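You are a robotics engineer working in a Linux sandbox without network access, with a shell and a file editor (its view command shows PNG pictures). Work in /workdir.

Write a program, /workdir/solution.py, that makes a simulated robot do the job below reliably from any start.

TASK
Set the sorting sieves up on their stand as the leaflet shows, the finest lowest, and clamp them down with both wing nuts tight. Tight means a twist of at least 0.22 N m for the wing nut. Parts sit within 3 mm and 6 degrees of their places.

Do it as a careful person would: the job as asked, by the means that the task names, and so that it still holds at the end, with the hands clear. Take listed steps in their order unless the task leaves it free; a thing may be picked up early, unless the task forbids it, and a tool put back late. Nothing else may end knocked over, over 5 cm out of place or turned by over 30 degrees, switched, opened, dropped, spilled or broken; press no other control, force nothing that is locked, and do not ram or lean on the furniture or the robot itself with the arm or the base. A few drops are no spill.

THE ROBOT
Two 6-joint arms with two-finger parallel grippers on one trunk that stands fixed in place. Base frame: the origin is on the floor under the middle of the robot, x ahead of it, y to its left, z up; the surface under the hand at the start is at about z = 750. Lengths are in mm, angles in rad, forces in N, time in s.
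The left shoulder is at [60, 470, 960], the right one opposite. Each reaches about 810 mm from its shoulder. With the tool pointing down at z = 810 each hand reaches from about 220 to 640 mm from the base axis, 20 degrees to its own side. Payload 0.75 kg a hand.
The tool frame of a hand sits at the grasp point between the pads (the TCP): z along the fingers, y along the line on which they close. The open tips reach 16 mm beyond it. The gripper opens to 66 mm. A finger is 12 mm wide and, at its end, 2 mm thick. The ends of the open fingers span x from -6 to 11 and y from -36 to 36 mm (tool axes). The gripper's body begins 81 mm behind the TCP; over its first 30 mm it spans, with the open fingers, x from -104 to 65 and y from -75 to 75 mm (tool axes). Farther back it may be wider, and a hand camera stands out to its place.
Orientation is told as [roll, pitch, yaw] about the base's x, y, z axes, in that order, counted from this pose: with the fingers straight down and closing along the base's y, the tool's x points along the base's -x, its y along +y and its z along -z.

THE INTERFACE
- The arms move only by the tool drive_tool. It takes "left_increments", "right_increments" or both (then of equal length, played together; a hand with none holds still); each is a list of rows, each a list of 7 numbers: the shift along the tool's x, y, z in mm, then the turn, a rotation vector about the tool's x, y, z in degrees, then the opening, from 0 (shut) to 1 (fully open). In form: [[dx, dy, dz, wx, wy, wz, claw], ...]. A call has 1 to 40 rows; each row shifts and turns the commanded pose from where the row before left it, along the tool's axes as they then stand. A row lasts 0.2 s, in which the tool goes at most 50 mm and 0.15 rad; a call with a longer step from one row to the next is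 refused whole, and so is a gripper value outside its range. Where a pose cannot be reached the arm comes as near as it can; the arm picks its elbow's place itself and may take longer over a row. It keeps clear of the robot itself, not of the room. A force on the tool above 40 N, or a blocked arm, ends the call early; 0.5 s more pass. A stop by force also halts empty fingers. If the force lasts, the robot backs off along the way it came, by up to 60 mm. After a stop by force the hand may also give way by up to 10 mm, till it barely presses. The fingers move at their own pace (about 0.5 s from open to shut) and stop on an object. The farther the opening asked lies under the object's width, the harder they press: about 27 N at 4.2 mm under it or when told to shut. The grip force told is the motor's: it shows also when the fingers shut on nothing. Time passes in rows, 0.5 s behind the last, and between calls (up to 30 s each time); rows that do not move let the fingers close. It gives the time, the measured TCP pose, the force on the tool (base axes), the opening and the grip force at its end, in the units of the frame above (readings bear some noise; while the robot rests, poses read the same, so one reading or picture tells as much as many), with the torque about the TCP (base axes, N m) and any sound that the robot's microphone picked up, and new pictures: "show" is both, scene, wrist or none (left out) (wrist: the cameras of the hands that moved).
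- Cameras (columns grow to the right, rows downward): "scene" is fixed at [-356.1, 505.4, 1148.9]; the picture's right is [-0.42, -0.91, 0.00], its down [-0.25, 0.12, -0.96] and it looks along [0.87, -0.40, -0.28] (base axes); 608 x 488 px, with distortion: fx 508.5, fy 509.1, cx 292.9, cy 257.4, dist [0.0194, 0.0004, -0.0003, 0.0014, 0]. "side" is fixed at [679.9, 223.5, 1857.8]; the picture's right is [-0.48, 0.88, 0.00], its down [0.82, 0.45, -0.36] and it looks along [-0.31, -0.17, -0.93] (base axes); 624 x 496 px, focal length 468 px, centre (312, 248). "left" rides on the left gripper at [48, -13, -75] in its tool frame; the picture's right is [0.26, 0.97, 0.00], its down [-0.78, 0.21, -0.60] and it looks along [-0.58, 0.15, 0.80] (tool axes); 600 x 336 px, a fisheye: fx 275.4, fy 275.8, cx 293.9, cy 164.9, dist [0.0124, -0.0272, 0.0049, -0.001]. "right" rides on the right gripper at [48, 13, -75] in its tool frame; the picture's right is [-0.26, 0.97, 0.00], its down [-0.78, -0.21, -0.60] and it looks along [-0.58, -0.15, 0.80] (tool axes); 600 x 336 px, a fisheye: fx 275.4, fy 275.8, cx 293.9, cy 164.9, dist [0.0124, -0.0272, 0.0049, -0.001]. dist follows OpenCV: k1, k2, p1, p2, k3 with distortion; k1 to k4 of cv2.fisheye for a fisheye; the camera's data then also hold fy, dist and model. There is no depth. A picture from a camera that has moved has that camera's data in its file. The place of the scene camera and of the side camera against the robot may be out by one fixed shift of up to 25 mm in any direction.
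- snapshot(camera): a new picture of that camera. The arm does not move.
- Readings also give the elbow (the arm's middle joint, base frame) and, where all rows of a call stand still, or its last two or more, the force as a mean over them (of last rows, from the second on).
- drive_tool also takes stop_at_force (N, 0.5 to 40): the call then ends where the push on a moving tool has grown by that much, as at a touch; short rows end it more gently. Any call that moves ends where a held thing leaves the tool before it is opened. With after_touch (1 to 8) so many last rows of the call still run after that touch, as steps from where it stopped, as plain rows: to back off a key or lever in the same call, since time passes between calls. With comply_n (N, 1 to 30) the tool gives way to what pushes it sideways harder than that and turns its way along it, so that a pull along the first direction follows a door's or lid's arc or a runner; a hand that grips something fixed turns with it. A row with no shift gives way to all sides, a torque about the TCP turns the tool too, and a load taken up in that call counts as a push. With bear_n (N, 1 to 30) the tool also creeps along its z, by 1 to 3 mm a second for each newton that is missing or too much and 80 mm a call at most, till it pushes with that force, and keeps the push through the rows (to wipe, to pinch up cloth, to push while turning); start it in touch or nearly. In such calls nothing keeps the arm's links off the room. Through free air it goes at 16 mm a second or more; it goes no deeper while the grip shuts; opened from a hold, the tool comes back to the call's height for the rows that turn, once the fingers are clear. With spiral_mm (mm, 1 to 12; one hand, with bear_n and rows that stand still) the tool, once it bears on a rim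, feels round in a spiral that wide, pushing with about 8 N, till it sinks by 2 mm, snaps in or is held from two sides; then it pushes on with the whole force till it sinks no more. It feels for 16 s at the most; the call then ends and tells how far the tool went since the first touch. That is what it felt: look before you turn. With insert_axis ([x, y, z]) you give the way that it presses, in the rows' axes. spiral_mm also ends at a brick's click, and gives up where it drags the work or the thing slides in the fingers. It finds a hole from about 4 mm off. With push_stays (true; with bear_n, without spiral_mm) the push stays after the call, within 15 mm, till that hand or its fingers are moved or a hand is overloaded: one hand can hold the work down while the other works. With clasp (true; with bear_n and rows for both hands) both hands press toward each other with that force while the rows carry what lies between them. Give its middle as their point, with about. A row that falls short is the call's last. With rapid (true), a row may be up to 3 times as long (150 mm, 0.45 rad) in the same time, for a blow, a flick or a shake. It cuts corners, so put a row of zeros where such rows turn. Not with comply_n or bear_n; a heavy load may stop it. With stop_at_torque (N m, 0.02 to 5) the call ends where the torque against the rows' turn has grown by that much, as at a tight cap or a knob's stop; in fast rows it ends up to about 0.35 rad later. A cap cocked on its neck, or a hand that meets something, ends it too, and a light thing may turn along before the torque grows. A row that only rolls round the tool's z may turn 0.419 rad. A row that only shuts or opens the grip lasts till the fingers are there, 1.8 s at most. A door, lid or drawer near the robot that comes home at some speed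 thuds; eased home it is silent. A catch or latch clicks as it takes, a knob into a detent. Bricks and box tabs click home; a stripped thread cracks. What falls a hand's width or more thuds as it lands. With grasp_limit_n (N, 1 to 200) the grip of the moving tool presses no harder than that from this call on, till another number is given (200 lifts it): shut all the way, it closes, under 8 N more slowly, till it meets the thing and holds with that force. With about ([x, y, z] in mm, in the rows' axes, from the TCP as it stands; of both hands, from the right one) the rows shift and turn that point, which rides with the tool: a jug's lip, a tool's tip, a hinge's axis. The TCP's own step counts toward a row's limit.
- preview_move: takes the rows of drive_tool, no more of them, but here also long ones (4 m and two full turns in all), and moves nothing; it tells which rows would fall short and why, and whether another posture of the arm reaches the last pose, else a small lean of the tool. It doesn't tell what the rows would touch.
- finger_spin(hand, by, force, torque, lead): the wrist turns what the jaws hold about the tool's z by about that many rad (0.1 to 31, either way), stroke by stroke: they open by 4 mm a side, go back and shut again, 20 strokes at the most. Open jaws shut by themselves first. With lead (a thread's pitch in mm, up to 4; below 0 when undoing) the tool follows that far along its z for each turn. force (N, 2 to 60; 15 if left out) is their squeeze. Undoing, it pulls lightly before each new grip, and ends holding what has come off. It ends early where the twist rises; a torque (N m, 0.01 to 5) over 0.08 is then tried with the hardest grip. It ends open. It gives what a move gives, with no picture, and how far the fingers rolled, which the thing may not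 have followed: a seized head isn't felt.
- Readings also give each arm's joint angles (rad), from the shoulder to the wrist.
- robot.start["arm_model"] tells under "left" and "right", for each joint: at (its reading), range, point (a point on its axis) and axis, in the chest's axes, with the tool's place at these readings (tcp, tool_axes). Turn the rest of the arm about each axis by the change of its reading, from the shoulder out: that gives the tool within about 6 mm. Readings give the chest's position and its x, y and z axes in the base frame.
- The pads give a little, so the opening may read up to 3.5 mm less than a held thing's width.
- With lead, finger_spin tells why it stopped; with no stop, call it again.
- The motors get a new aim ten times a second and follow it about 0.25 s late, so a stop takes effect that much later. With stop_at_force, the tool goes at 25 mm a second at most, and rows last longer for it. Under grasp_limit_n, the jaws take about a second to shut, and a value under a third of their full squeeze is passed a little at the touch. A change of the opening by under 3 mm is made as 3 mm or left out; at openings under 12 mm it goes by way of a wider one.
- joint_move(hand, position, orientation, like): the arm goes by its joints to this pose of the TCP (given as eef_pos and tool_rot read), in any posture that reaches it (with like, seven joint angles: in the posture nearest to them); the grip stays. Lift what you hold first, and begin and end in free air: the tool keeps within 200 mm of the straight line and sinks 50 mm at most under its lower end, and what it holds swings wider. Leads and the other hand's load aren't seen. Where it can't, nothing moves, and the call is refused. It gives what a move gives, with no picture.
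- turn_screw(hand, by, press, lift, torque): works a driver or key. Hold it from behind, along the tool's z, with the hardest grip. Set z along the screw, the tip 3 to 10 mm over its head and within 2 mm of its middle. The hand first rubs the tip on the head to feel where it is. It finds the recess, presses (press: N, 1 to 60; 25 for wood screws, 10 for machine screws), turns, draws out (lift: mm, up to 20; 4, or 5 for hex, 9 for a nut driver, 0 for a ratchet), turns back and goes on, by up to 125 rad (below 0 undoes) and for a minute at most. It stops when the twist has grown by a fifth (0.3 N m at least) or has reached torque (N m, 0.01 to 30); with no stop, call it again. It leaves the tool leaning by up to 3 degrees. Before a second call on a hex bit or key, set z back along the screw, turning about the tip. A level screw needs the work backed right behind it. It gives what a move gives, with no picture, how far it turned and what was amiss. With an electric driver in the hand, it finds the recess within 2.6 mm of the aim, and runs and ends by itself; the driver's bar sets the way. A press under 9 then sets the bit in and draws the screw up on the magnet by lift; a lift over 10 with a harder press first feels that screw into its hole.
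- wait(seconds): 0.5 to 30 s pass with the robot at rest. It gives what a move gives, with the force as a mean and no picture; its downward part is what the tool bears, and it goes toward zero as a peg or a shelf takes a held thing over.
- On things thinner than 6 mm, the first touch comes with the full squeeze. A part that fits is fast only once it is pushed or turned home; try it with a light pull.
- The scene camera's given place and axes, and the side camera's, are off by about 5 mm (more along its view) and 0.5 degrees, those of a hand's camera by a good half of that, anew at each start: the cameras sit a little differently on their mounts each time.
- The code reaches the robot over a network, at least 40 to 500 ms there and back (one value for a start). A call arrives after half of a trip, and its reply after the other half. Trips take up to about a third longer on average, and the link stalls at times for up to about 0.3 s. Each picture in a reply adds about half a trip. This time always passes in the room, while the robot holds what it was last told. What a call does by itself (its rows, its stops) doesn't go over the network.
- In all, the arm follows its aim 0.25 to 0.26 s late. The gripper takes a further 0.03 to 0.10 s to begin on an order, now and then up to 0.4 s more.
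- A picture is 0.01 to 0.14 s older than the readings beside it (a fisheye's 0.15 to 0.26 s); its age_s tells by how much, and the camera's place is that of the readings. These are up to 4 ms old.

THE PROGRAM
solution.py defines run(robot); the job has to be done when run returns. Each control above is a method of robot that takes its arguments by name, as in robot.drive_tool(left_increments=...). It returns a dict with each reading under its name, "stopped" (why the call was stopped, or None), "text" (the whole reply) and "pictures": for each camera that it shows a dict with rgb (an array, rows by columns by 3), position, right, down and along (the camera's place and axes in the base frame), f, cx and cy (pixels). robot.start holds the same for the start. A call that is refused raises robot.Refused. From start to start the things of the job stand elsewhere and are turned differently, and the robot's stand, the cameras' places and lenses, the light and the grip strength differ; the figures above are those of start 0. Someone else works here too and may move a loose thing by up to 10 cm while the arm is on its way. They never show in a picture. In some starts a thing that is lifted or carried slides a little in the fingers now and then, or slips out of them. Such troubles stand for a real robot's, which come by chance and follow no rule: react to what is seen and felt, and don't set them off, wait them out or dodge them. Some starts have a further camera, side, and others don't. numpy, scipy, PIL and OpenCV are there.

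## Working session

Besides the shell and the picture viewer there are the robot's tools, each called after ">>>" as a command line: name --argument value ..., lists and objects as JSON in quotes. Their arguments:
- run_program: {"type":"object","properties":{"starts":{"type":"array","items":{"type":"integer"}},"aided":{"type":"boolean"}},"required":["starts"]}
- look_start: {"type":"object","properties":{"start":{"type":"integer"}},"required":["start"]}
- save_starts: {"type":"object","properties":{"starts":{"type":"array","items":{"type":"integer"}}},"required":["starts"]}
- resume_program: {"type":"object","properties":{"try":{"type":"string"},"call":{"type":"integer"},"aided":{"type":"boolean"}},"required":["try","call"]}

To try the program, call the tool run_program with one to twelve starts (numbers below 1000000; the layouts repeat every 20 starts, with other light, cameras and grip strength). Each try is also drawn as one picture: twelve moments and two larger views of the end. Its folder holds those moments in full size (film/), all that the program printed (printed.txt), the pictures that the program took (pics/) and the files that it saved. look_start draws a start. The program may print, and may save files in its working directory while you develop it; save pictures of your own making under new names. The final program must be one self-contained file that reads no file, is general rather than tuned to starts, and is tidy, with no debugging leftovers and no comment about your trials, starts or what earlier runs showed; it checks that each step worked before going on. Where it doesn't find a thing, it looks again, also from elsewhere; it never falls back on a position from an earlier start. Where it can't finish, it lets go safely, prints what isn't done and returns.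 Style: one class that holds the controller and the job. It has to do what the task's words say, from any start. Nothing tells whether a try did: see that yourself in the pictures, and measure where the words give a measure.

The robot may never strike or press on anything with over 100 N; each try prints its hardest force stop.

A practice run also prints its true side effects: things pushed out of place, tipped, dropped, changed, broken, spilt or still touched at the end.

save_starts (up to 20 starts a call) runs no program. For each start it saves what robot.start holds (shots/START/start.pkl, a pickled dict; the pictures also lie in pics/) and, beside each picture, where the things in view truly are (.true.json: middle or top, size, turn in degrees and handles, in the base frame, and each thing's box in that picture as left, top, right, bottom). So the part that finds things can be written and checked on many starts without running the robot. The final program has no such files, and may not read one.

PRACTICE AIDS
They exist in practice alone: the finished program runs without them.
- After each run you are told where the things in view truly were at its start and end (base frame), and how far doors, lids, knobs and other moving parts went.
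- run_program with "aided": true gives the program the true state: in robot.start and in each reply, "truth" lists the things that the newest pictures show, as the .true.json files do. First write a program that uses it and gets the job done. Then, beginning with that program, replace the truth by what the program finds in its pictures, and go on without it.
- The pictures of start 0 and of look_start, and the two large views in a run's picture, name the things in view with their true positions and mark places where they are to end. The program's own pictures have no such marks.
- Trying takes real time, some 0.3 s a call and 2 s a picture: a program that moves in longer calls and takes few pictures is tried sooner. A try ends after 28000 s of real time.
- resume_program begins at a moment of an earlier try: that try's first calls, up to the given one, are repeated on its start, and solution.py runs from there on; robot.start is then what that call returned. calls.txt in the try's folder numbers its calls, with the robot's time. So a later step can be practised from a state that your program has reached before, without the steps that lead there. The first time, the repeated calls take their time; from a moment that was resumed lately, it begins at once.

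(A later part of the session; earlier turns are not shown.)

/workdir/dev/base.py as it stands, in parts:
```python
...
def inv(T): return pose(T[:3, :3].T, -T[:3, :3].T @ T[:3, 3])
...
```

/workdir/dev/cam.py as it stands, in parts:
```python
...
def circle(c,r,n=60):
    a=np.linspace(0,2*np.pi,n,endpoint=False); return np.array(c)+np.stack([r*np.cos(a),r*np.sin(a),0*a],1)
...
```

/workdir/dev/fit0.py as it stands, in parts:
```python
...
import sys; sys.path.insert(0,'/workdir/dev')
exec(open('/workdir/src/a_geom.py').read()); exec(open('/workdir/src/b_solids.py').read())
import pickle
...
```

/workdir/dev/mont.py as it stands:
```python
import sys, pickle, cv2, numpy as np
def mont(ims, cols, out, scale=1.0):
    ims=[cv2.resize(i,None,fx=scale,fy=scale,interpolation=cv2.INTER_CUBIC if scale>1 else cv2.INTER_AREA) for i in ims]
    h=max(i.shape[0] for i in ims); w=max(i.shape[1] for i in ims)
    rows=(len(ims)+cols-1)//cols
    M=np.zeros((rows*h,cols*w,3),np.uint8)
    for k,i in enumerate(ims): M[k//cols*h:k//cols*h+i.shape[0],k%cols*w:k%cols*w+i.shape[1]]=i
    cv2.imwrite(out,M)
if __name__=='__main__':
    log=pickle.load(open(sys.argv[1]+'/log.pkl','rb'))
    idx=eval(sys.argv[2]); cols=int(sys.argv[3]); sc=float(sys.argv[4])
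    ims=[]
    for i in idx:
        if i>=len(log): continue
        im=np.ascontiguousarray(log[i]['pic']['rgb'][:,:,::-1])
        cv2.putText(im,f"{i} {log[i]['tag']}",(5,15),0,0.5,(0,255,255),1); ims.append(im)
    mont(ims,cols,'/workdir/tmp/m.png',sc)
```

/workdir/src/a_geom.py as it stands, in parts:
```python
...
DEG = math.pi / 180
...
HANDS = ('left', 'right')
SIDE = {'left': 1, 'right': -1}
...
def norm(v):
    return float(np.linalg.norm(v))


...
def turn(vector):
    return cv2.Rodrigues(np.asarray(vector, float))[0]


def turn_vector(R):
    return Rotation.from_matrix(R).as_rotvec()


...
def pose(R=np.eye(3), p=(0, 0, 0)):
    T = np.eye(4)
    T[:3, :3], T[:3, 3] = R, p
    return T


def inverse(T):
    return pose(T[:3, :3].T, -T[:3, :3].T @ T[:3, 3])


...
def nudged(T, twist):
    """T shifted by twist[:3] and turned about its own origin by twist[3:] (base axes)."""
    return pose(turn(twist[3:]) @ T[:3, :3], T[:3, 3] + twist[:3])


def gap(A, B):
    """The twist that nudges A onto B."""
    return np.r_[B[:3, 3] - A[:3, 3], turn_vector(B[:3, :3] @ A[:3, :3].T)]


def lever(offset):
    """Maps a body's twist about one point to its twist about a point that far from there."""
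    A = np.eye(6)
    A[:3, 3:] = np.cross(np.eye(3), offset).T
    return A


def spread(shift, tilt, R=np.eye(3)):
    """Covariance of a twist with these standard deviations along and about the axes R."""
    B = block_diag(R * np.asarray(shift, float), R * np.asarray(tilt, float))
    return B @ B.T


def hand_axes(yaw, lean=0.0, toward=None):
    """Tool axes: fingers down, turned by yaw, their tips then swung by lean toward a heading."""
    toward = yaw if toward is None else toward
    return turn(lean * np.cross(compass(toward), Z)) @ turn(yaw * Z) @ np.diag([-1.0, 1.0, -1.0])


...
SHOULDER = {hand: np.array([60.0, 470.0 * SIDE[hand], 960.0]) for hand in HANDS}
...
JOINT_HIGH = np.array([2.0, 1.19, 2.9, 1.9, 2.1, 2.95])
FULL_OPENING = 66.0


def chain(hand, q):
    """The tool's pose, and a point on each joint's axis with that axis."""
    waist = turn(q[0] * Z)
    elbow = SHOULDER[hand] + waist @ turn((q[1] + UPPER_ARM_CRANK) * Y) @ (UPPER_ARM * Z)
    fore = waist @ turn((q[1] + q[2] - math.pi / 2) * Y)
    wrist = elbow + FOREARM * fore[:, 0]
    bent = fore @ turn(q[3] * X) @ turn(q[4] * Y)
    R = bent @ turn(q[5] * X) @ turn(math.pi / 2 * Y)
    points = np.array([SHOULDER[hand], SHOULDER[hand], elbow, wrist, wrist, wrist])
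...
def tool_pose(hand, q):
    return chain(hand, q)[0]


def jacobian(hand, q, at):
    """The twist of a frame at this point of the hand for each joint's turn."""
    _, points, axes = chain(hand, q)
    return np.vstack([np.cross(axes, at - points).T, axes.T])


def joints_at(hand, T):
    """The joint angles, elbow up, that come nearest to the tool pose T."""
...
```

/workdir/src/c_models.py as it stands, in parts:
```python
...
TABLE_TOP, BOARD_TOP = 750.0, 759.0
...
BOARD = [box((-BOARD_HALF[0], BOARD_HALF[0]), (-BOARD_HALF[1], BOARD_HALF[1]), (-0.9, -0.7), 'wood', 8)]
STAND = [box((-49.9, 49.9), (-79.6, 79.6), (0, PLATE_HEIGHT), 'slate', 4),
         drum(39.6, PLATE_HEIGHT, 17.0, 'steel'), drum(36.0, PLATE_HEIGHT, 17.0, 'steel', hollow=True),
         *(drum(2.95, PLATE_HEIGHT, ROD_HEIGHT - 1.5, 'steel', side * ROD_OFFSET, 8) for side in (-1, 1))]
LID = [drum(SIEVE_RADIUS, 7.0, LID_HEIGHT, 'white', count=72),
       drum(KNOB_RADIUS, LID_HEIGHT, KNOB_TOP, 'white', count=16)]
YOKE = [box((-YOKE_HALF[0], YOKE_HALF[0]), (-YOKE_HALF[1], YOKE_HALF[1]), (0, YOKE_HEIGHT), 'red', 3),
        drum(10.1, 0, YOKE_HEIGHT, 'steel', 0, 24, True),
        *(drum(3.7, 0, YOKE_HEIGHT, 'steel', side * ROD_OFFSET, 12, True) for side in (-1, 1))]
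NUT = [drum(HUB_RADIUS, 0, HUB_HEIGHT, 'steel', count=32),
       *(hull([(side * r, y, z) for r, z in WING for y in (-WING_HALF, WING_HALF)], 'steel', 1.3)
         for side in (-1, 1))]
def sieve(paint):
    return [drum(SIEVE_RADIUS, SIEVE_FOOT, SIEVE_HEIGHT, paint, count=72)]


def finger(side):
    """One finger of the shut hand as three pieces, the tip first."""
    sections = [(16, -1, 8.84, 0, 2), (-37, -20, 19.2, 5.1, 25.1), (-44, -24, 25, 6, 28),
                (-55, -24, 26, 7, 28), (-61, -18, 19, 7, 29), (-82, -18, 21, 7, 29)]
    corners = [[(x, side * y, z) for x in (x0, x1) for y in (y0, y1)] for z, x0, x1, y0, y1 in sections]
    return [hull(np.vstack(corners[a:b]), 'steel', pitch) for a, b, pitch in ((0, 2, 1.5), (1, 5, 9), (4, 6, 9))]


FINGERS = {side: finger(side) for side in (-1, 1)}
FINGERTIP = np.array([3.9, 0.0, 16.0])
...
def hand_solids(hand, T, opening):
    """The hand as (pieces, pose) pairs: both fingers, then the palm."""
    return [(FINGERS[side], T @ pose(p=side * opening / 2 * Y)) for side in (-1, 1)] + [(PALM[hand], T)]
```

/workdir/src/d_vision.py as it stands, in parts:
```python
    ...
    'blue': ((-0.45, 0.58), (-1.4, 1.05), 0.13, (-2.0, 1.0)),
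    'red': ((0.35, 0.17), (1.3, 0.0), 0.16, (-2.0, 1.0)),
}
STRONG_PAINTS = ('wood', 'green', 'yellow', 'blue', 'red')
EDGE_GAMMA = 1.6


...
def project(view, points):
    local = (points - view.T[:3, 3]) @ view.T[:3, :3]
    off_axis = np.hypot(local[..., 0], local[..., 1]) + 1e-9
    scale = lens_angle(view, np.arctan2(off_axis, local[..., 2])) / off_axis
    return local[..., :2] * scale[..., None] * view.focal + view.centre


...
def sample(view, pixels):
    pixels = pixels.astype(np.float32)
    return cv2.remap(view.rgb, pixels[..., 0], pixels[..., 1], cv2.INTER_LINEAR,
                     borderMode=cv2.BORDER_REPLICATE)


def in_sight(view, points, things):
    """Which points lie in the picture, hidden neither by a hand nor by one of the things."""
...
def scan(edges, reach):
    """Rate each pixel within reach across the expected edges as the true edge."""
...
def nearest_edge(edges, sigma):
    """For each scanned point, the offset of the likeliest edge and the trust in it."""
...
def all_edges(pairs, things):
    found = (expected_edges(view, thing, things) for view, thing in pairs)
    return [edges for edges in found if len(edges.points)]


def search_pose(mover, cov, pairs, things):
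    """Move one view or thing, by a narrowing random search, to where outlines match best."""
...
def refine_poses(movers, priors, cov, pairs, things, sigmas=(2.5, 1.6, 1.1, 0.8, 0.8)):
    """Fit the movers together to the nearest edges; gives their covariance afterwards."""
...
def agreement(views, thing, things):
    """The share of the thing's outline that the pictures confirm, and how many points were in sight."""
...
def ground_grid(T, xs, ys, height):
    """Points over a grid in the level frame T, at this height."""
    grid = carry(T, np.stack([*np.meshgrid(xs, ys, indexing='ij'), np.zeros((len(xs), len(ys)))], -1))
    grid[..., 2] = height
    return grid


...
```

```bash
cd /workdir
cat > src/f_core.py <<'EOF'
# ---------------------------------------------------------------- the controller

class Setback(Exception):
    """A step did not work out."""


class SieveJob:
    """Drives both arms, keeps track of the things and does the job."""

    def __init__(self, robot):
        self.robot = robot
        self.things, self.anchors = [], []
        self.arms = {hand: Record(
            claw=1.0, held=None, mount=MOUNT[hand], wood=USUAL_WOOD, open_pictures=[], last_seen=None,
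            lag={1: -FRICTION_LAG, -1: FRICTION_LAG.copy()}, errors=np.zeros(24),
            cov=np.diag(ARM_ERRORS ** 2)) for hand in HANDS}
        self.read(robot.start)
        for arm in self.arms.values():
            arm.aim = arm.read

    # ------------------------------------------------------------ where the hands are

    def read(self, reply):
        self.reply = reply
        for hand, arm in self.arms.items():
            R = Rotation.from_euler('xyz', reply[hand + '_tool_rot']).as_matrix() @ hand_axes(0.0)
            arm.read = pose(R, reply[hand + '_eef_pos'])
            arm.q = joints_at(hand, arm.read)
            arm.opening = reply[hand + '_grip_width']
            arm.force = np.array(reply.get(hand + '_mean force', reply[hand + '_ft_force']))
            arm.moment = np.array(reply[hand + '_moment'])

    def camera(self, hand, q=None):
        """The true pose of a hand's camera at these joint readings."""
        arm = self.arms[hand]
        foot, joints, mount, rest = arm.errors.reshape(4, 6)
        shoulder = pose(p=SHOULDER[hand])
        T = nudged(shoulder, foot) @ inverse(shoulder) @ tool_pose(hand, (arm.q if q is None else q) + joints)
        return nudged(T @ MOUNT[hand] @ nudged(pose(), mount), rest)

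    def tool(self, hand, q=None):
        return self.camera(hand, q) @ inverse(self.arms[hand].mount)

    def joints_for(self, hand, T):
        """The joint readings at which the tool truly has the pose T."""
        arm = self.arms[hand]
        foot, joints, mount, rest = arm.errors.reshape(4, 6)
        shoulder = pose(p=SHOULDER[hand])
        flange = nudged(T @ arm.mount, -rest) @ inverse(MOUNT[hand] @ nudged(pose(), mount))
        return joints_at(hand, shoulder @ inverse(nudged(shoulder, foot)) @ flange) - joints

    # ------------------------------------------------------------ looking

    def picture(self, hand):
        arm, shot = self.arms[hand], self.robot.snapshot(camera=hand)['pictures'][hand]
        view = new_view(shot, self.camera(hand), arm.wood)
        view.hand = hand
        view.hands = [(pieces, T, 1.5 if h == hand else 4.0) for h in HANDS
                      for pieces, T in hand_solids(h, self.tool(h), self.arms[h].opening)]
        return view

    def camera_doubt(self, hand):
        """How the camera's pose depends on the arm's errors, and its covariance."""
        arm, T = self.arms[hand], self.camera(hand)
        if arm.last_seen is not None:
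            kept = np.r_[np.ones(18), np.full(6, math.exp(-0.03 - norm(arm.q - arm.last_seen) / 0.5))]
            arm.errors *= kept
            arm.cov = arm.cov * np.outer(kept, kept) + np.diag((1 - kept ** 2) * ARM_ERRORS ** 2)
        arm.last_seen = arm.q
        H = np.hstack([lever(T[:3, 3] - SHOULDER[hand]), jacobian(hand, arm.q + arm.errors[6:12], T[:3, 3]),
                       block_diag(T[:3, :3], T[:3, :3]), np.eye(6)])
        return H, H @ arm.cov @ H.T

    def calibrate(self, view, H, before, after):
        """Learn the arm's errors from where a picture was truly taken."""
        arm = self.arms[view.hand]
        gain = arm.cov @ H.T @ np.linalg.inv(before)
        for _ in range(3):
            arm.errors += gain @ gap(self.camera(view.hand), view.T)
        arm.cov -= gain @ (before - after) @ gain.T

    def note_wood(self, view):
        grid = ground_grid(self.board.T, np.arange(-100, 101, 10), np.arange(-305, 306, 10), BOARD_TOP).reshape(-1, 3)
        seen = grid[in_sight(view, grid, self.things[1:])]
        if len(seen) > 60:
            view.wood = self.arms[view.hand].wood = np.median(sample(view, project(view, seen)[None])[0], axis=0)

    def look(self, hand):
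        """Take a picture and find from the board and the stand where it was taken."""
        H, cov = self.camera_doubt(hand)
        view = self.picture(hand)
        expected, pairs = view.T, [(view, thing) for thing in self.anchors]
        self.note_wood(view)
        search_pose(view, cov, pairs, self.things)
        after = refine_poses([view], [expected], cov, pairs, self.things)
        self.calibrate(view, H, cov, after)
        return view

    # ------------------------------------------------------------ moving

    def play(self, hand, aims, **options):
        """Send the commanded pose through these poses; gives why it stopped early, if it did."""
        arm, steps = self.arms[hand], []
        for start, end in zip([arm.aim] + aims, aims):
            twist = gap(start, end)
            rolls = norm(twist[:3]) < 1e-6 and norm(np.cross(twist[3:], end[:3, 2])) < 1e-6
            count = max(1, math.ceil(max(norm(twist[:3]) / 49, norm(twist[3:]) / (0.41 if rolls else 0.148))))
            steps += [nudged(start, twist * (k + 1) / count) for k in range(count)]
        for first in range(0, len(steps), 40):
            chunk = [arm.aim] + steps[first:first + 40]
            moves = [inverse(a) @ b for a, b in zip(chunk, chunk[1:])]
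            rows = [np.r_[m[:3, 3], turn_vector(m[:3, :3]) / DEG, arm.claw].round(7).tolist() for m in moves]
            self.read(self.robot.drive_tool(**{hand + '_increments': rows}, **options))
            arm.aim = chunk[-1]
            if self.reply['stopped']:
                return self.reply['stopped']
        return None

    def follow(self, hand, path, learn=True, **options):
        """Go through these joint readings, each joint's aim leading by what its friction holds back."""
        arm, aims, way = self.arms[hand], [], np.zeros(6)
        for before, q in zip([arm.q] + path, path):
            way = np.where(np.abs(q - before) > 1e-5, np.sign(q - before), way)
            lag = (arm.lag[1] * (1 + way) + arm.lag[-1] * (1 - way)) / 2
            aims.append(tool_pose(hand, q - lag))
        stopped = self.play(hand, aims, **options)
        if learn and not stopped:
            for sign in (1, -1):
                arm.lag[sign] += 0.6 * (way == sign) * np.clip(arm.q - path[-1], -0.02, 0.02)
        return stopped

    def glide(self, hand, T, pace=30.0, **options):
        """Go straight to a tool pose, easing in and out; pace is in mm a row."""
        start = self.tool(hand)
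        twist = gap(start, T)
        length = max(norm(twist[:3]), 280 * norm(twist[3:]))
        path = [self.joints_for(hand, nudged(start, twist * share)) for share in eased(length, pace)]
        return self.follow(hand, path, **options)

    def settle(self, hand, T, point=FINGERTIP, slack=(0.35, 1.0, 0.015), tries=6):
        """Bring a point of the hand to where the pose T puts it, moving as few joints as will do.

        slack is what may remain of the error sideways, in height and in turn."""
        arm = self.arms[hand]
        scale = 1 / np.repeat(slack, (2, 1, 3))
        for attempt in range(tries + 1):
            here = self.tool(hand) @ pose(p=point)
            error = gap(here, T @ pose(p=point)) * scale
            if max(norm(error[:2]), abs(error[2]), norm(error[3:])) < 1:
                return True
            if attempt < tries:
                self.follow(hand, [arm.q + fewest_joints(jacobian(hand, arm.q, here[:3, 3]) * scale[:, None], error)])
        return False

    def fingers(self, hand, opening, **options):
        arm = self.arms[hand]
        arm.claw = float(np.clip(opening / FULL_OPENING, 0, 1))
        self.play(hand, [arm.aim], **options)

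EOF
python3 - <<'EOF'
import re
p='/workdir/src/a_geom.py'; s=open(p).read()
s=s.replace('''FULL_OPENING = 66.0
''','''FULL_OPENING = 66.0
FRICTION_LAG = np.array([4.0, 9.0, 7.0, 1.5, 2.0, 4.5]) / 1000
JOINT_SCATTER = np.array([1.0, 2.5, 3.0, 1.0, 1.3, 1.5]) / 1000
MOUNT = {hand: pose(Rotation.from_matrix([[0.256 * s, -0.777, -0.575], [0.967, 0.206 * s, 0.153 * s],
                                          [0.0, -0.595, 0.8035]]).as_matrix(), (48.4, -12.8 * s, -74.7))
         for hand, s in SIDE.items()}
# How far off these may be: the arm's foot, its joints' zeros, the camera's mount, and a rest
# that changes with the posture.
ARM_ERRORS = np.array([12, 12, 2.5, 0.004, 0.004, 0.02] + [0.03] * 6
                      + [3] * 3 + [0.006] * 3 + [0.7] * 3 + [0.0025] * 3)
''')
s=s.rstrip('\n')+'''


def fewest_joints(J, error):
    """The joint steps that undo most of an error, given that each joint that moves also scatters."""
    def outcome(chosen):
        step = np.zeros(6)
        step[chosen] = np.linalg.solve(J[:, chosen].T @ J[:, chosen] + 100 * np.eye(len(chosen)), J[:, chosen].T @ error)
        return norm(error - J @ step) ** 2 + ((J * JOINT_SCATTER)[:, chosen] ** 2).sum(), step

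    subsets = (list(c) for n in range(1, 7) for c in itertools.combinations(range(6), n))
    return min(map(outcome, subsets), key=lambda result: result[0])[1]


def eased(length, pace):
    """Shares of a way, one for each row, with a gentle start and a gentler end."""
    for count in itertools.count(1):
        k = np.arange(count)
        steps = np.minimum(pace, np.minimum(9.0 * (k + 1), 2.5 * (count - k) ** 1.7))
        if steps.sum() >= length:
            return np.cumsum(steps) / steps.sum()


'''
open(p,'w').write(s)
p='/workdir/src/d_vision.py'; s=open(p).read()
s=s.replace('''EDGE_GAMMA = 1.6
''','''USUAL_WOOD = np.array([160.0, 128.0, 95.0])
EDGE_GAMMA = 1.6


def new_view(shot, T, wood):
    return Record(rgb=np.asarray(shot['rgb'], np.float32), focal=np.array([shot['f'], shot['fy']]),
                  centre=np.array([shot['cx'], shot['cy']]), dist=np.array(shot['dist']), T=T, wood=wood, hands=[])
''')
s=s.replace('''    'red': ((0.35''','''    'black': ((-0.2, 0.2), (-0.3, 0.3), 0.3, (-4.0, -0.3)),
    'red': ((0.35''')
open(p,'w').write(s)
p='/workdir/src/c_models.py'; s=open(p).read()
s=s.replace("corners[a:b]), 'steel', pitch)","corners[a:b]), 'black', pitch)")
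open(p,'w').write(s)
EOF
cat > dev/lib.py <<'EOF'
import os
os.environ['OMP_NUM_THREADS']=os.environ['OPENBLAS_NUM_THREADS']='1'
import glob,sys,pickle,time,json
for _f in sorted(glob.glob('/workdir/src/*.py')): exec(compile(open(_f).read(),_f,'exec'))
exec(compile(open('/workdir/dev/tools.py').read(),'/workdir/dev/tools.py','exec'))
EOF
cat > dev/tools.py <<'EOF'
import pickle, time, sys, copy, json, glob, traceback
sys.path.insert(0,'/workdir/dev')
from mont import mont
np.set_printoptions(precision=2, suppress=True, linewidth=200)
cv2.setNumThreads(1)
MM=np.array([1,1,1,1e3,1e3,1e3])
def overlay(view, shown, things, s=2, crop=None):
    im=cv2.resize(np.ascontiguousarray(np.clip(view.rgb,0,255).astype(np.uint8)[:,:,::-1]),None,fx=s,fy=s,interpolation=cv2.INTER_CUBIC)
    for e in all_edges([(view,t) for t in shown],things):
        off,tr=nearest_edge(scan(e,4),1.2)
        for (u,v),o,t in zip(e.pixels,off,tr):
            cv2.circle(im,(int(((u+.5)*s-.5)*16),int(((v+.5)*s-.5)*16)),16,(0,255,0) if abs(o)<1.2 and t>.2 else (0,0,255),-1,cv2.LINE_AA,4)
    if crop is not None:
        p,r=crop; u,v=project(view,np.asarray(p,float)); im=cv2.getRectSubPix(im,(int(2*r*s),int(2*r*s)),(float(u*s),float(v*s)))
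    return im
def from_truth(t):
    n=t['name']; c=np.array(t['centre']); low=t['foot_top_z'][0]; yaw=t['yaw']*DEG
    paints={'catch pan':'grey','fine sieve':'green','medium sieve':'yellow','coarse sieve':'blue'}
    if n in paints: p,a=sieve(paints[n]),0
    elif n=='sieve lid': p,a=LID,0
    elif n=='clamp yoke': p,a=YOKE,yaw+90*DEG
    elif n=='wing nut': p,a=NUT,yaw
    elif n=='sieve board': p,a,low=BOARD,yaw+90*DEG,759
    elif n=='sieve stand': p,a=STAND,yaw+90*DEG
    else: return None
    return Record(name=n,pieces=p,T=pose(turn(a*Z),(c[0],c[1],low)),truth=t)
def truth_at(i):
    out=[]
    for f in glob.glob(f'/workdir/shots/{i%20}/pics/*.true.json'):
        for t in json.load(open(f))['things']:
            t=dict(t); t.pop('box',None)
            if t not in out: out.append(t)
    return out
def true_things(i):
    T=[x for x in map(from_truth,truth_at(i)) if x]
    return sorted(T,key=lambda t:{'sieve board':0,'sieve stand':1}.get(t.name,2))
EOF
cat > tmp/t_mount.py <<'EOF'
exec(open('/workdir/dev/lib.py').read())
def find_mount(view, hand):
    tips=[Record(pieces=FINGERS[s][:1],T=pose(p=s*FULL_OPENING/2*Y)) for s in (-1,1)]
    whole=[Record(pieces=FINGERS[s],T=pose(p=s*FULL_OPENING/2*Y)) for s in (-1,1)]
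    cov=spread([3]*3,[.003]*3); pairs=[(view,t) for t in tips]
    search_pose(view,cov,pairs,whole); c=refine_poses([view],[MOUNT[hand]],cov,pairs,whole)
    return [agreement([view],t,whole)[0] for t in tips],overlay(view,tips,whole),c
ims=[]
for i in range(20):
    s=pickle.load(open(f'shots/{i}/start.pkl','rb'))
    for h in HANDS:
        v=new_view(s['pictures'][h],MOUNT[h],USUAL_WOOD); t=time.time(); a,im,c=find_mount(v,h); ims.append(im)
        print(i,h,gap(MOUNT[h],v.T)*MM,np.array(a),round(time.time()-t,2))
mont(ims[:2],1,'tmp/m.png')
EOF
python3 tmp/t_mount.py
```

```text
0 left [-1.81 -0.42  3.06 -0.52 -0.16 -0.01] [0.98 0.9 ] 0.05
0 right [ 1.86  3.43  0.01 -1.75 -1.15  3.5 ] [0.93 0.89] 0.05
1 left [ 0.79  3.49  1.26  1.28 -0.61 -4.74] [0.95 0.89] 0.05
1 right [ 2.91  3.22 -3.26 -1.31 -1.23 -0.94] [0.98 0.97] 0.04
2 left [-2.53  1.8   0.76 -0.76  1.39  1.3 ] [0.92 0.84] 0.04
2 right [-1.92  3.65  1.28  0.93 -0.67 -1.31] [0.96 0.93] 0.04
3 left [ 0.15 -0.65  0.34 -0.34 -0.87  0.91] [0.96 0.89] 0.04
3 right [ 2.5   1.58 -3.19 -0.68  1.02 -0.59] [0.96 0.96] 0.04
4 left [-0.75 -0.44 -3.34  0.12 -1.75 -1.25] [0.98 1.  ] 0.05
4 right [-0.03  0.73 -5.64 -1.82  0.58  3.88] [0.94 0.87] 0.05
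5 left [ 2.1  -1.49 -3.39 -2.02  1.07  2.53] [0.97 0.92] 0.05
5 right [-2.51  3.61 -2.45 -2.32 -0.79  1.17] [0.94 0.98] 0.05
6 left [-2.3   0.07 -3.46  0.4  -1.44 -0.3 ] [0.95 0.78] 0.05
6 right [ 1.63 -1.99 -2.63  0.75  1.58  0.8 ] [0.96 0.92] 0.05
7 left [-2.42  1.77  2.17 -0.6   0.91  1.77] [0.98 0.81] 0.05
7 right [-0.24 -0.12  0.76  0.78  0.4  -1.06] [0.94 0.97] 0.05
8 left [-4.54  0.48 -0.36  1.95 -0.8   0.08] [0.99 0.98] 0.05
8 right [ 1.78  3.39  0.41 -1.38  0.88  0.48] [0.61 0.79] 0.05
9 left [ 0.79  0.34  0.62 -1.52 -0.17  0.85] [0.96 0.9 ] 0.05
9 right [-4.69 -0.87  0.01 -1.61 -3.19  3.16] [0.99 0.98] 0.05
10 left [-1.69  0.95 -0.19 -5.33  0.21  9.63] [0.92 0.98] 0.05
10 right [ 0.51  3.15 -2.95  1.71 -1.31 -1.06] [0.99 0.95] 0.05
11 left [ 0.45 -1.91 -2.68  2.21 -0.66 -3.58] [0.91 0.78] 0.05
11 right [ 1.18  3.75 -0.13 -0.74 -2.5  -2.17] [0.96 0.96] 0.05
12 left [ 0.58 -0.49 -2.04  2.18 -0.69 -4.08] [0.97 0.95] 0.05
12 right [-0.95 -2.15 -2.69  0.22  3.31  0.09] [0.94 0.94] 0.05
13 left [ 0.31  3.84  1.7   0.77  0.75 -0.15] [0.99 0.92] 0.05
13 right [ 0.25  2.58  0.52  0.89 -0.39 -0.98] [1.   0.92] 0.05
14 left [ 2.14  1.53 -2.04 -0.5   0.72 -0.16] [0.95 0.92] 0.05
14 right [-2.65 -3.88  1.29 -0.02 -1.45  2.36] [0.96 0.97] 0.05
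15 left [-0.93  1.92  2.1   0.73  1.9  -1.51] [0.95 0.8 ] 0.05
15 right [-1.16  1.84  0.58  0.53 -1.55 -2.41] [0.93 0.95] 0.05
16 left [-0.87  0.13  0.08 -1.98  2.33  2.67] [0.96 0.83] 0.05
16 right [ 2.3   0.7  -2.96 -2.99 -0.15  3.66] [0.95 0.98] 0.04
17 left [-0.49  0.5  -2.74  0.52  2.11 -1.97] [0.95 0.85] 0.05
17 right [-6.87 -1.84 10.33 -0.16  2.43 -0.  ] [0.93 0.93] 0.05
18 left [ 2.75  0.26 -6.97 -1.4  -0.98  0.74] [0.99 0.79] 0.05
18 right [ 3.19  2.2   1.89 -0.92  0.57 -0.7 ] [0.92 0.97] 0.05
19 left [ 3.45 -0.71  1.13  1.4   0.31 -2.19] [0.93 0.9 ] 0.05
19 right [ 3.76  1.19  0.85  0.48 -0.29 -1.67] [0.95 0.9 ] 0.05
```

View /workdir/tmp/m.png

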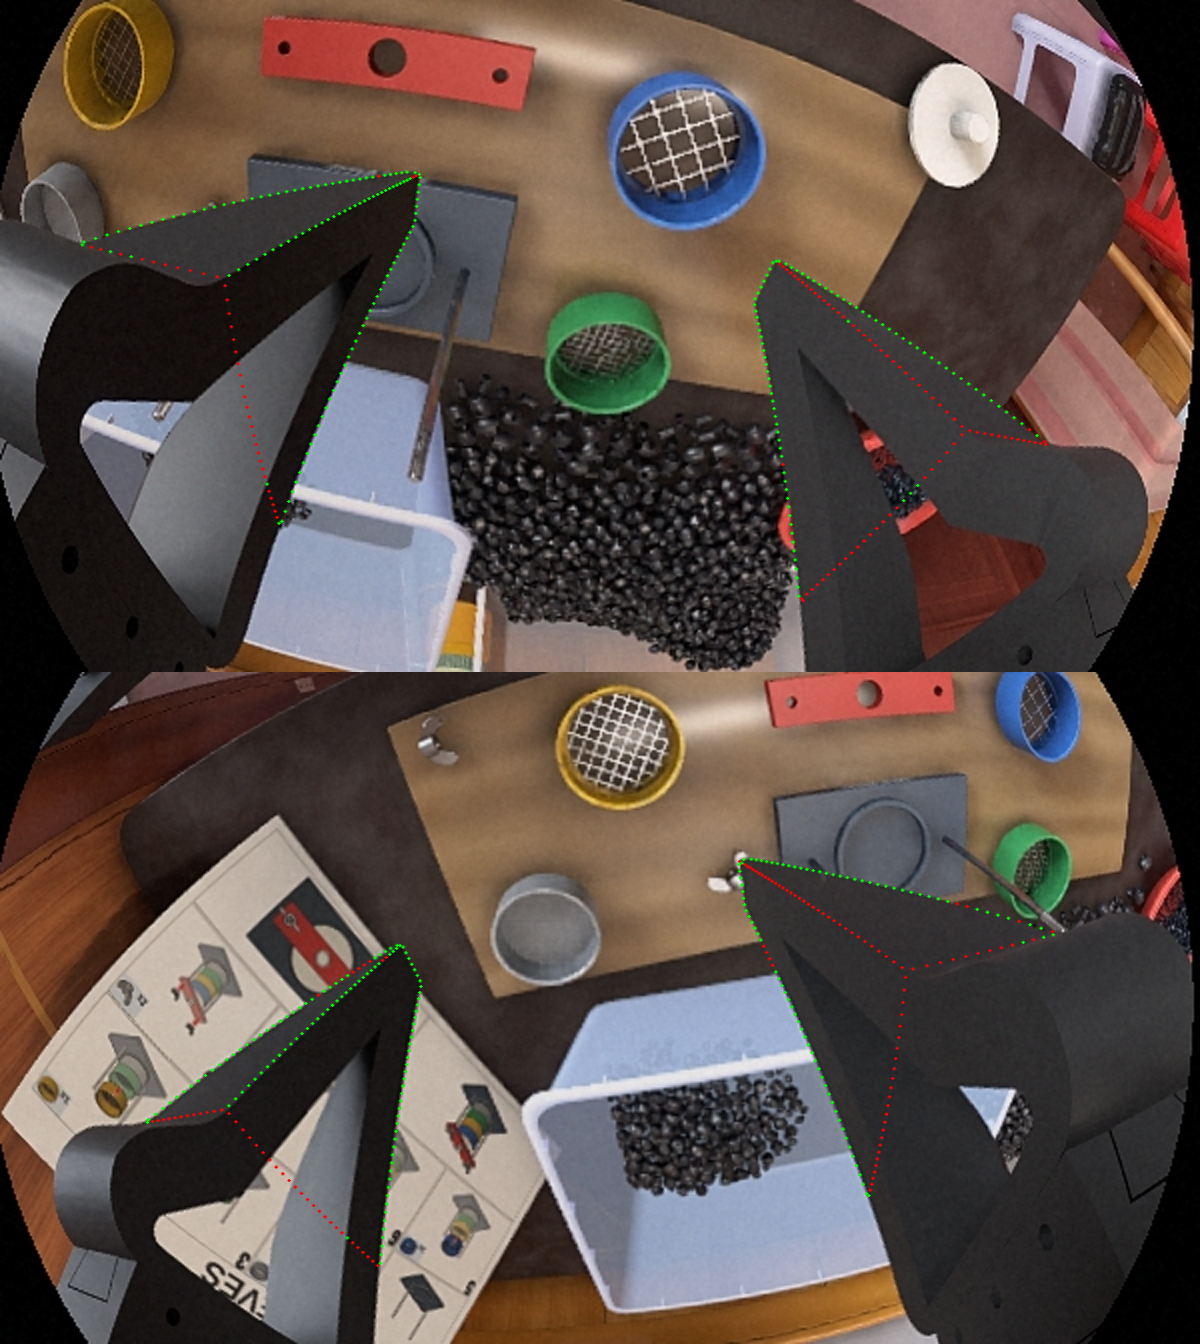

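```bash
cd /workdir && python3 - <<'EOF'
p='/workdir/src/f_core.py'; s=open(p).read()
s=s.replace('''    def camera_doubt(self''','''    def find_fingers(self, hand, views):
        """Find how the camera sits on the hand from pictures that show the fingers wide open."""
        blend = Record(**vars(views[0]))
        blend.rgb, blend.T, blend.hands = np.mean([view.rgb for view in views], axis=0), MOUNT[hand], []
        fingers = [Record(pieces=pieces, T=T) for pieces, T in hand_solids(hand, pose(), FULL_OPENING)[:2]]
        pairs = [(blend, Record(pieces=one.pieces[:1], T=one.T)) for one in fingers]
        search_pose(blend, spread(3, 0.003), pairs, fingers)
        refine_poses([blend], [MOUNT[hand]], spread(3, 0.003), pairs, fingers)
        self.arms[hand].mount = blend.T

    def camera_doubt(self''')
s=s.replace("open_pictures=[], ","")
open(p,'w').write(s)
EOF
cat > tmp/t_look.py <<'EOF'
exec(open('/workdir/dev/lib.py').read())
class Fake:
    def snapshot(s,camera): return {'pictures':{camera:s.l['pic']}}
for n in (8,19,13):
    log=pickle.load(open(f'runs/003_start{n}/log.pkl','rb'))
    r=Fake(); r.start=log[0]['read']; j=SieveJob(r); j.things=true_things(n); j.board,j.stand=j.anchors=j.things[:2]
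    for h in HANDS: j.find_fingers(h,[new_view(l['pic'],None,USUAL_WOOD) for l in log if l['cam']==h and l['read'][h+'_grip_width']>65.9][:3])
    ims=[]
    for l in log[1:]:
        r.l=l; j.read(l['read']); h=l['cam']; T0=j.camera(h); t=time.time(); v=j.look(h); dt=time.time()-t
        if n==8 or len(ims)%24<3: print(n,len(ims),h,gap(T0,v.T)*MM,[np.array(agreement([v],t,j.things)) for t in j.anchors],round(dt,2),v.wood.round(),norm(j.joints_for(h,j.tool(h))-j.arms[h].q)<1e-6)
        else: print(round(norm(gap(T0,v.T)[:3]),1),round(agreement([v],j.stand,j.things)[0],2),end=' | ')
        ims.append(overlay(v,j.things,j.things,1))
    if n==8: mont(ims[:8],2,'tmp/m.png')
EOF
python3 tmp/t_look.py
```

```text
8 0 left [0. 0. 0. 0. 0. 0.] [array([0., 0.]), array([0., 0.])] 0.01 [160. 128.  95.] True
8 1 left [0. 0. 0. 0. 0. 0.] [array([0., 0.]), array([0., 0.])] 0.01 [160. 128.  95.] True
8 2 left [0. 0. 0. 0. 0. 0.] [array([0., 0.]), array([0., 0.])] 0.01 [160. 128.  95.] True
8 3 left [0. 0. 0. 0. 0. 0.] [array([0., 0.]), array([0., 0.])] 0.01 [160. 128.  95.] True
8 4 left [0. 0. 0. 0. 0. 0.] [array([0., 0.]), array([0., 0.])] 0.01 [160. 128.  95.] True
8 5 left [0. 0. 0. 0. 0. 0.] [array([0., 0.]), array([0., 0.])] 0.01 [160. 128.  95.] True
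8 6 left [0. 0. 0. 0. 0. 0.] [array([0., 0.]), array([0., 0.])] 0.02 [160. 128.  95.] True
8 7 left [0. 0. 0. 0. 0. 0.] [array([0., 0.]), array([0., 0.])] 0.01 [160. 128.  95.] True
8 8 left [0. 0. 0. 0. 0. 0.] [array([0., 0.]), array([0., 0.])] 0.01 [160. 128.  95.] True
8 9 left [0. 0. 0. 0. 0. 0.] [array([0., 0.]), array([0., 0.])] 0.01 [160. 128.  95.] True
8 10 left [0. 0. 0. 0. 0. 0.] [array([0., 0.]), array([0., 0.])] 0.01 [160. 128.  95.] True
8 11 left [0. 0. 0. 0. 0. 0.] [array([0., 0.]), array([0., 0.])] 0.01 [160. 128.  95.] True
8 12 left [0. 0. 0. 0. 0. 0.] [array([0., 0.]), array([0., 0.])] 0.01 [160. 128.  95.] True
8 13 left [0. 0. 0. 0. 0. 0.] [array([0., 0.]), array([0., 0.])] 0.01 [160. 128.  95.] True
8 14 left [0. 0. 0. 0. 0. 0.] [array([0., 0.]), array([0., 0.])] 0.01 [160. 128.  95.] True
8 15 left [0. 0. 0. 0. 0. 0.] [array([0., 0.]), array([0., 0.])] 0.01 [160. 128.  95.] True
8 16 left [0. 0. 0. 0. 0. 0.] [array([0., 0.]), array([0., 0.])] 0.01 [160. 128.  95.] True
8 17 left [0. 0. 0. 0. 0. 0.] [array([0., 0.]), array([0., 0.])] 0.01 [160. 128.  95.] True
8 18 left [0. 0. 0. 0. 0. 0.] [array([0., 0.]), array([0., 0.])] 0.01 [160. 128.  95.] True
8 19 left [0. 0. 0. 0. 0. 0.] [array([0., 0.]), array([0., 0.])] 0.01 [160. 128.  95.] True
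8 20 left [0. 0. 0. 0. 0. 0.] [array([0., 0.]), array([0., 0.])] 0.01 [160. 128.  95.] True
8 21 left [0. 0. 0. 0. 0. 0.] [array([0., 0.]), array([0., 0.])] 0.01 [160. 128.  95.] True
8 22 left [0. 0. 0. 0. 0. 0.] [array([0., 0.]), array([0., 0.])] 0.01 [160. 128.  95.] True
8 23 left [0. 0. 0. 0. 0. 0.] [array([0., 0.]), array([0., 0.])] 0.01 [160. 128.  95.] True
8 24 right [0. 0. 0. 0. 0. 0.] [array([0., 0.]), array([0., 0.])] 0.02 [160. 128.  95.] True
8 25 right [0. 0. 0. 0. 0. 0.] [array([0., 0.]), array([0., 0.])] 0.01 [160. 128.  95.] True
8 26 right [0. 0. 0. 0. 0. 0.] [array([0., 0.]), array([0., 0.])] 0.01 [160. 128.  95.] True
8 27 right [0. 0. 0. 0. 0. 0.] [array([0., 0.]), array([0., 0.])] 0.01 [160. 128.  95.] True
8 28 right [0. 0. 0. 0. 0. 0.] [array([0., 0.]), array([0., 0.])] 0.01 [160. 128.  95.] True
8 29 right [0. 0. 0. 0. 0. 0.] [array([0., 0.]), array([0., 0.])] 0.01 [160. 128.  95.] True
8 30 right [0. 0. 0. 0. 0. 0.] [array([0., 0.]), array([0., 0.])] 0.01 [160. 128.  95.] True
8 31 right [0. 0. 0. 0. 0. 0.] [array([0., 0.]), array([0., 0.])] 0.01 [160. 128.  95.] True
8 32 right [0. 0. 0. 0. 0. 0.] [array([0., 0.]), array([0., 0.])] 0.01 [160. 128.  95.] True
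8 33 right [0. 0. 0. 0. 0. 0.] [array([0., 0.]), array([0., 0.])] 0.01 [160. 128.  95.] True
8 34 right [0. 0. 0. 0. 0. 0.] [array([0., 0.]), array([0., 0.])] 0.01 [160. 128.  95.] True
8 35 right [0. 0. 0. 0. 0. 0.] [array([0., 0.]), array([0., 0.])] 0.01 [160. 128.  95.] True
8 36 right [0. 0. 0. 0. 0. 0.] [array([0., 0.]), array([0., 0.])] 0.01 [160. 128.  95.] True
8 37 right [0. 0. 0. 0. 0. 0.] [array([0., 0.]), array([0., 0.])] 0.02 [160. 128.  95.] True
8 38 right [0. 0. 0. 0. 0. 0.] [array([0., 0.]), array([0., 0.])] 0.01 [160. 128.  95.] True
8 39 right [0. 0. 0. 0. 0. 0.] [array([0., 0.]), array([0., 0.])] 0.01 [160. 128.  95.] True
8 40 right [0. 0. 0. 0. 0. 0.] [array([0., 0.]), array([0., 0.])] 0.01 [160. 128.  95.] True
8 41 right [0. 0. 0. 0. 0. 0.] [array([0., 0.]), array([0., 0.])] 0.01 [160. 128.  95.] True
8 42 right [0. 0. 0. 0. 0. 0.] [array([0., 0.]), array([0., 0.])] 0.01 [160. 128.  95.] True
8 43 right [0. 0. 0. 0. 0. 0.] [array([0., 0.]), array([0., 0.])] 0.01 [160. 128.  95.] True
8 44 right [0. 0. 0. 0. 0. 0.] [array([0., 0.]), array([0., 0.])] 0.01 [160. 128.  95.] True
8 45 right [0. 0. 0. 0. 0. 0.] [array([0., 0.]), array([0., 0.])] 0.01 [160. 128.  95.] True
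8 46 right [0. 0. 0. 0. 0. 0.] [array([0., 0.]), array([0., 0.])] 0.01 [160. 128.  95.] True
8 47 right [0. 0. 0. 0. 0. 0.] [array([0., 0.]), array([0., 0.])] 0.01 [160. 128.  95.] True
19 0 left [0. 0. 0. 0. 0. 0.] [array([0., 0.]), array([0., 0.])] 0.01 [160. 128.  95.] True
19 1 left [0. 0. 0. 0. 0. 0.] [array([0., 0.]), array([0., 0.])] 0.01 [160. 128.  95.] True
19 2 left [0. 0. 0. 0. 0. 0.] [array([0., 0.]), array([0., 0.])] 0.01 [160. 128.  95.] True
0.0 0.0 | 0.0 0.0 | 0.0 0.0 | 0.0 0.0 | 0.0 0.0 | 0.0 0.0 | 0.0 0.0 | 0.0 0.0 | 0.0 0.0 | 0.0 0.0 | 0.0 0.0 | 0.0 0.0 | 0.0 0.0 | 0.0 0.0 | 0.0 0.0 | 0.0 0.0 | 0.0 0.0 | 0.0 0.0 | 0.0 0.0 | 0.0 0.0 | 0.0 0.0 | 19 24 right [0. 0. 0. 0. 0. 0.] [array([0., 0.]), array([0., 0.])] 0.01 [160. 128.  95.] True
19 25 right [0. 0. 0. 0. 0. 0.] [array([0., 0.]), array([0., 0.])] 0.01 [160. 128.  95.] True
19 26 right [0. 0. 0. 0. 0. 0.] [array([0., 0.]), array([0., 0.])] 0.01 [160. 128.  95.] True
0.0 0.0 | 0.0 0.0 | 0.0 0.0 | 0.0 0.0 | 0.0 0.0 | 0.0 0.0 | 0.0 0.0 | 0.0 0.0 | 0.0 0.0 | 0.0 0.0 | 0.0 0.0 | 0.0 0.0 | 0.0 0.0 | 0.0 0.0 | 0.0 0.0 | 0.0 0.0 | 0.0 0.0 | 0.0 0.0 | 0.0 0.0 | 0.0 0.0 | 0.0 0.0 | 13 0 left [0. 0. 0. 0. 0. 0.] [array([0., 0.]), array([0., 0.])] 0.01 [160. 128.  95.] True
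13 1 left [0. 0. 0. 0. 0. 0.] [array([0., 0.]), array([0., 0.])] 0.01 [160. 128.  95.] True
13 2 left [0. 0. 0. 0. 0. 0.] [array([0., 0.]), array([0., 0.])] 0.01 [160. 128.  95.] True
0.0 0.0 | 0.0 0.0 | 0.0 0.0 | 0.0 0.0 | 0.0 0.0 | 0.0 0.0 | 0.0 0.0 | 0.0 0.0 | 0.0 0.0 | 0.0 0.0 | 0.0 0.0 | 0.0 0.0 | 0.0 0.0 | 0.0 0.0 | 0.0 0.0 | 0.0 0.0 | 0.0 0.0 | 0.0 0.0 | 0.0 0.0 | 0.0 0.0 | 0.0 0.0 | 13 24 right [0. 0. 0. 0. 0. 0.] [array([0., 0.]), array([0., 0.])] 0.01 [160. 128.  95.] True
13 25 right [0. 0. 0. 0. 0. 0.] [array([0., 0.]), array([0., 0.])] 0.01 [160. 128.  95.] True
13 26 right [0. 0. 0. 0. 0. 0.] [array([0., 0.]), array([0., 0.])] 0.01 [160. 128.  95.] True
0.0 0.0 | 0.0 0.0 | 0.0 0.0 | 0.0 0.0 | 0.0 0.0 | 0.0 0.0 | 0.0 0.0 | 0.0 0.0 | 0.0 0.0 | 0.0 0.0 | 0.0 0.0 | 0.0 0.0 | 0.0 0.0 | 0.0 0.0 | 0.0 0.0 | 0.0 0.0 | 0.0 0.0 | 0.0 0.0 | 0.0 0.0 | 0.0 0.0 | 0.0 0.0 | 
```

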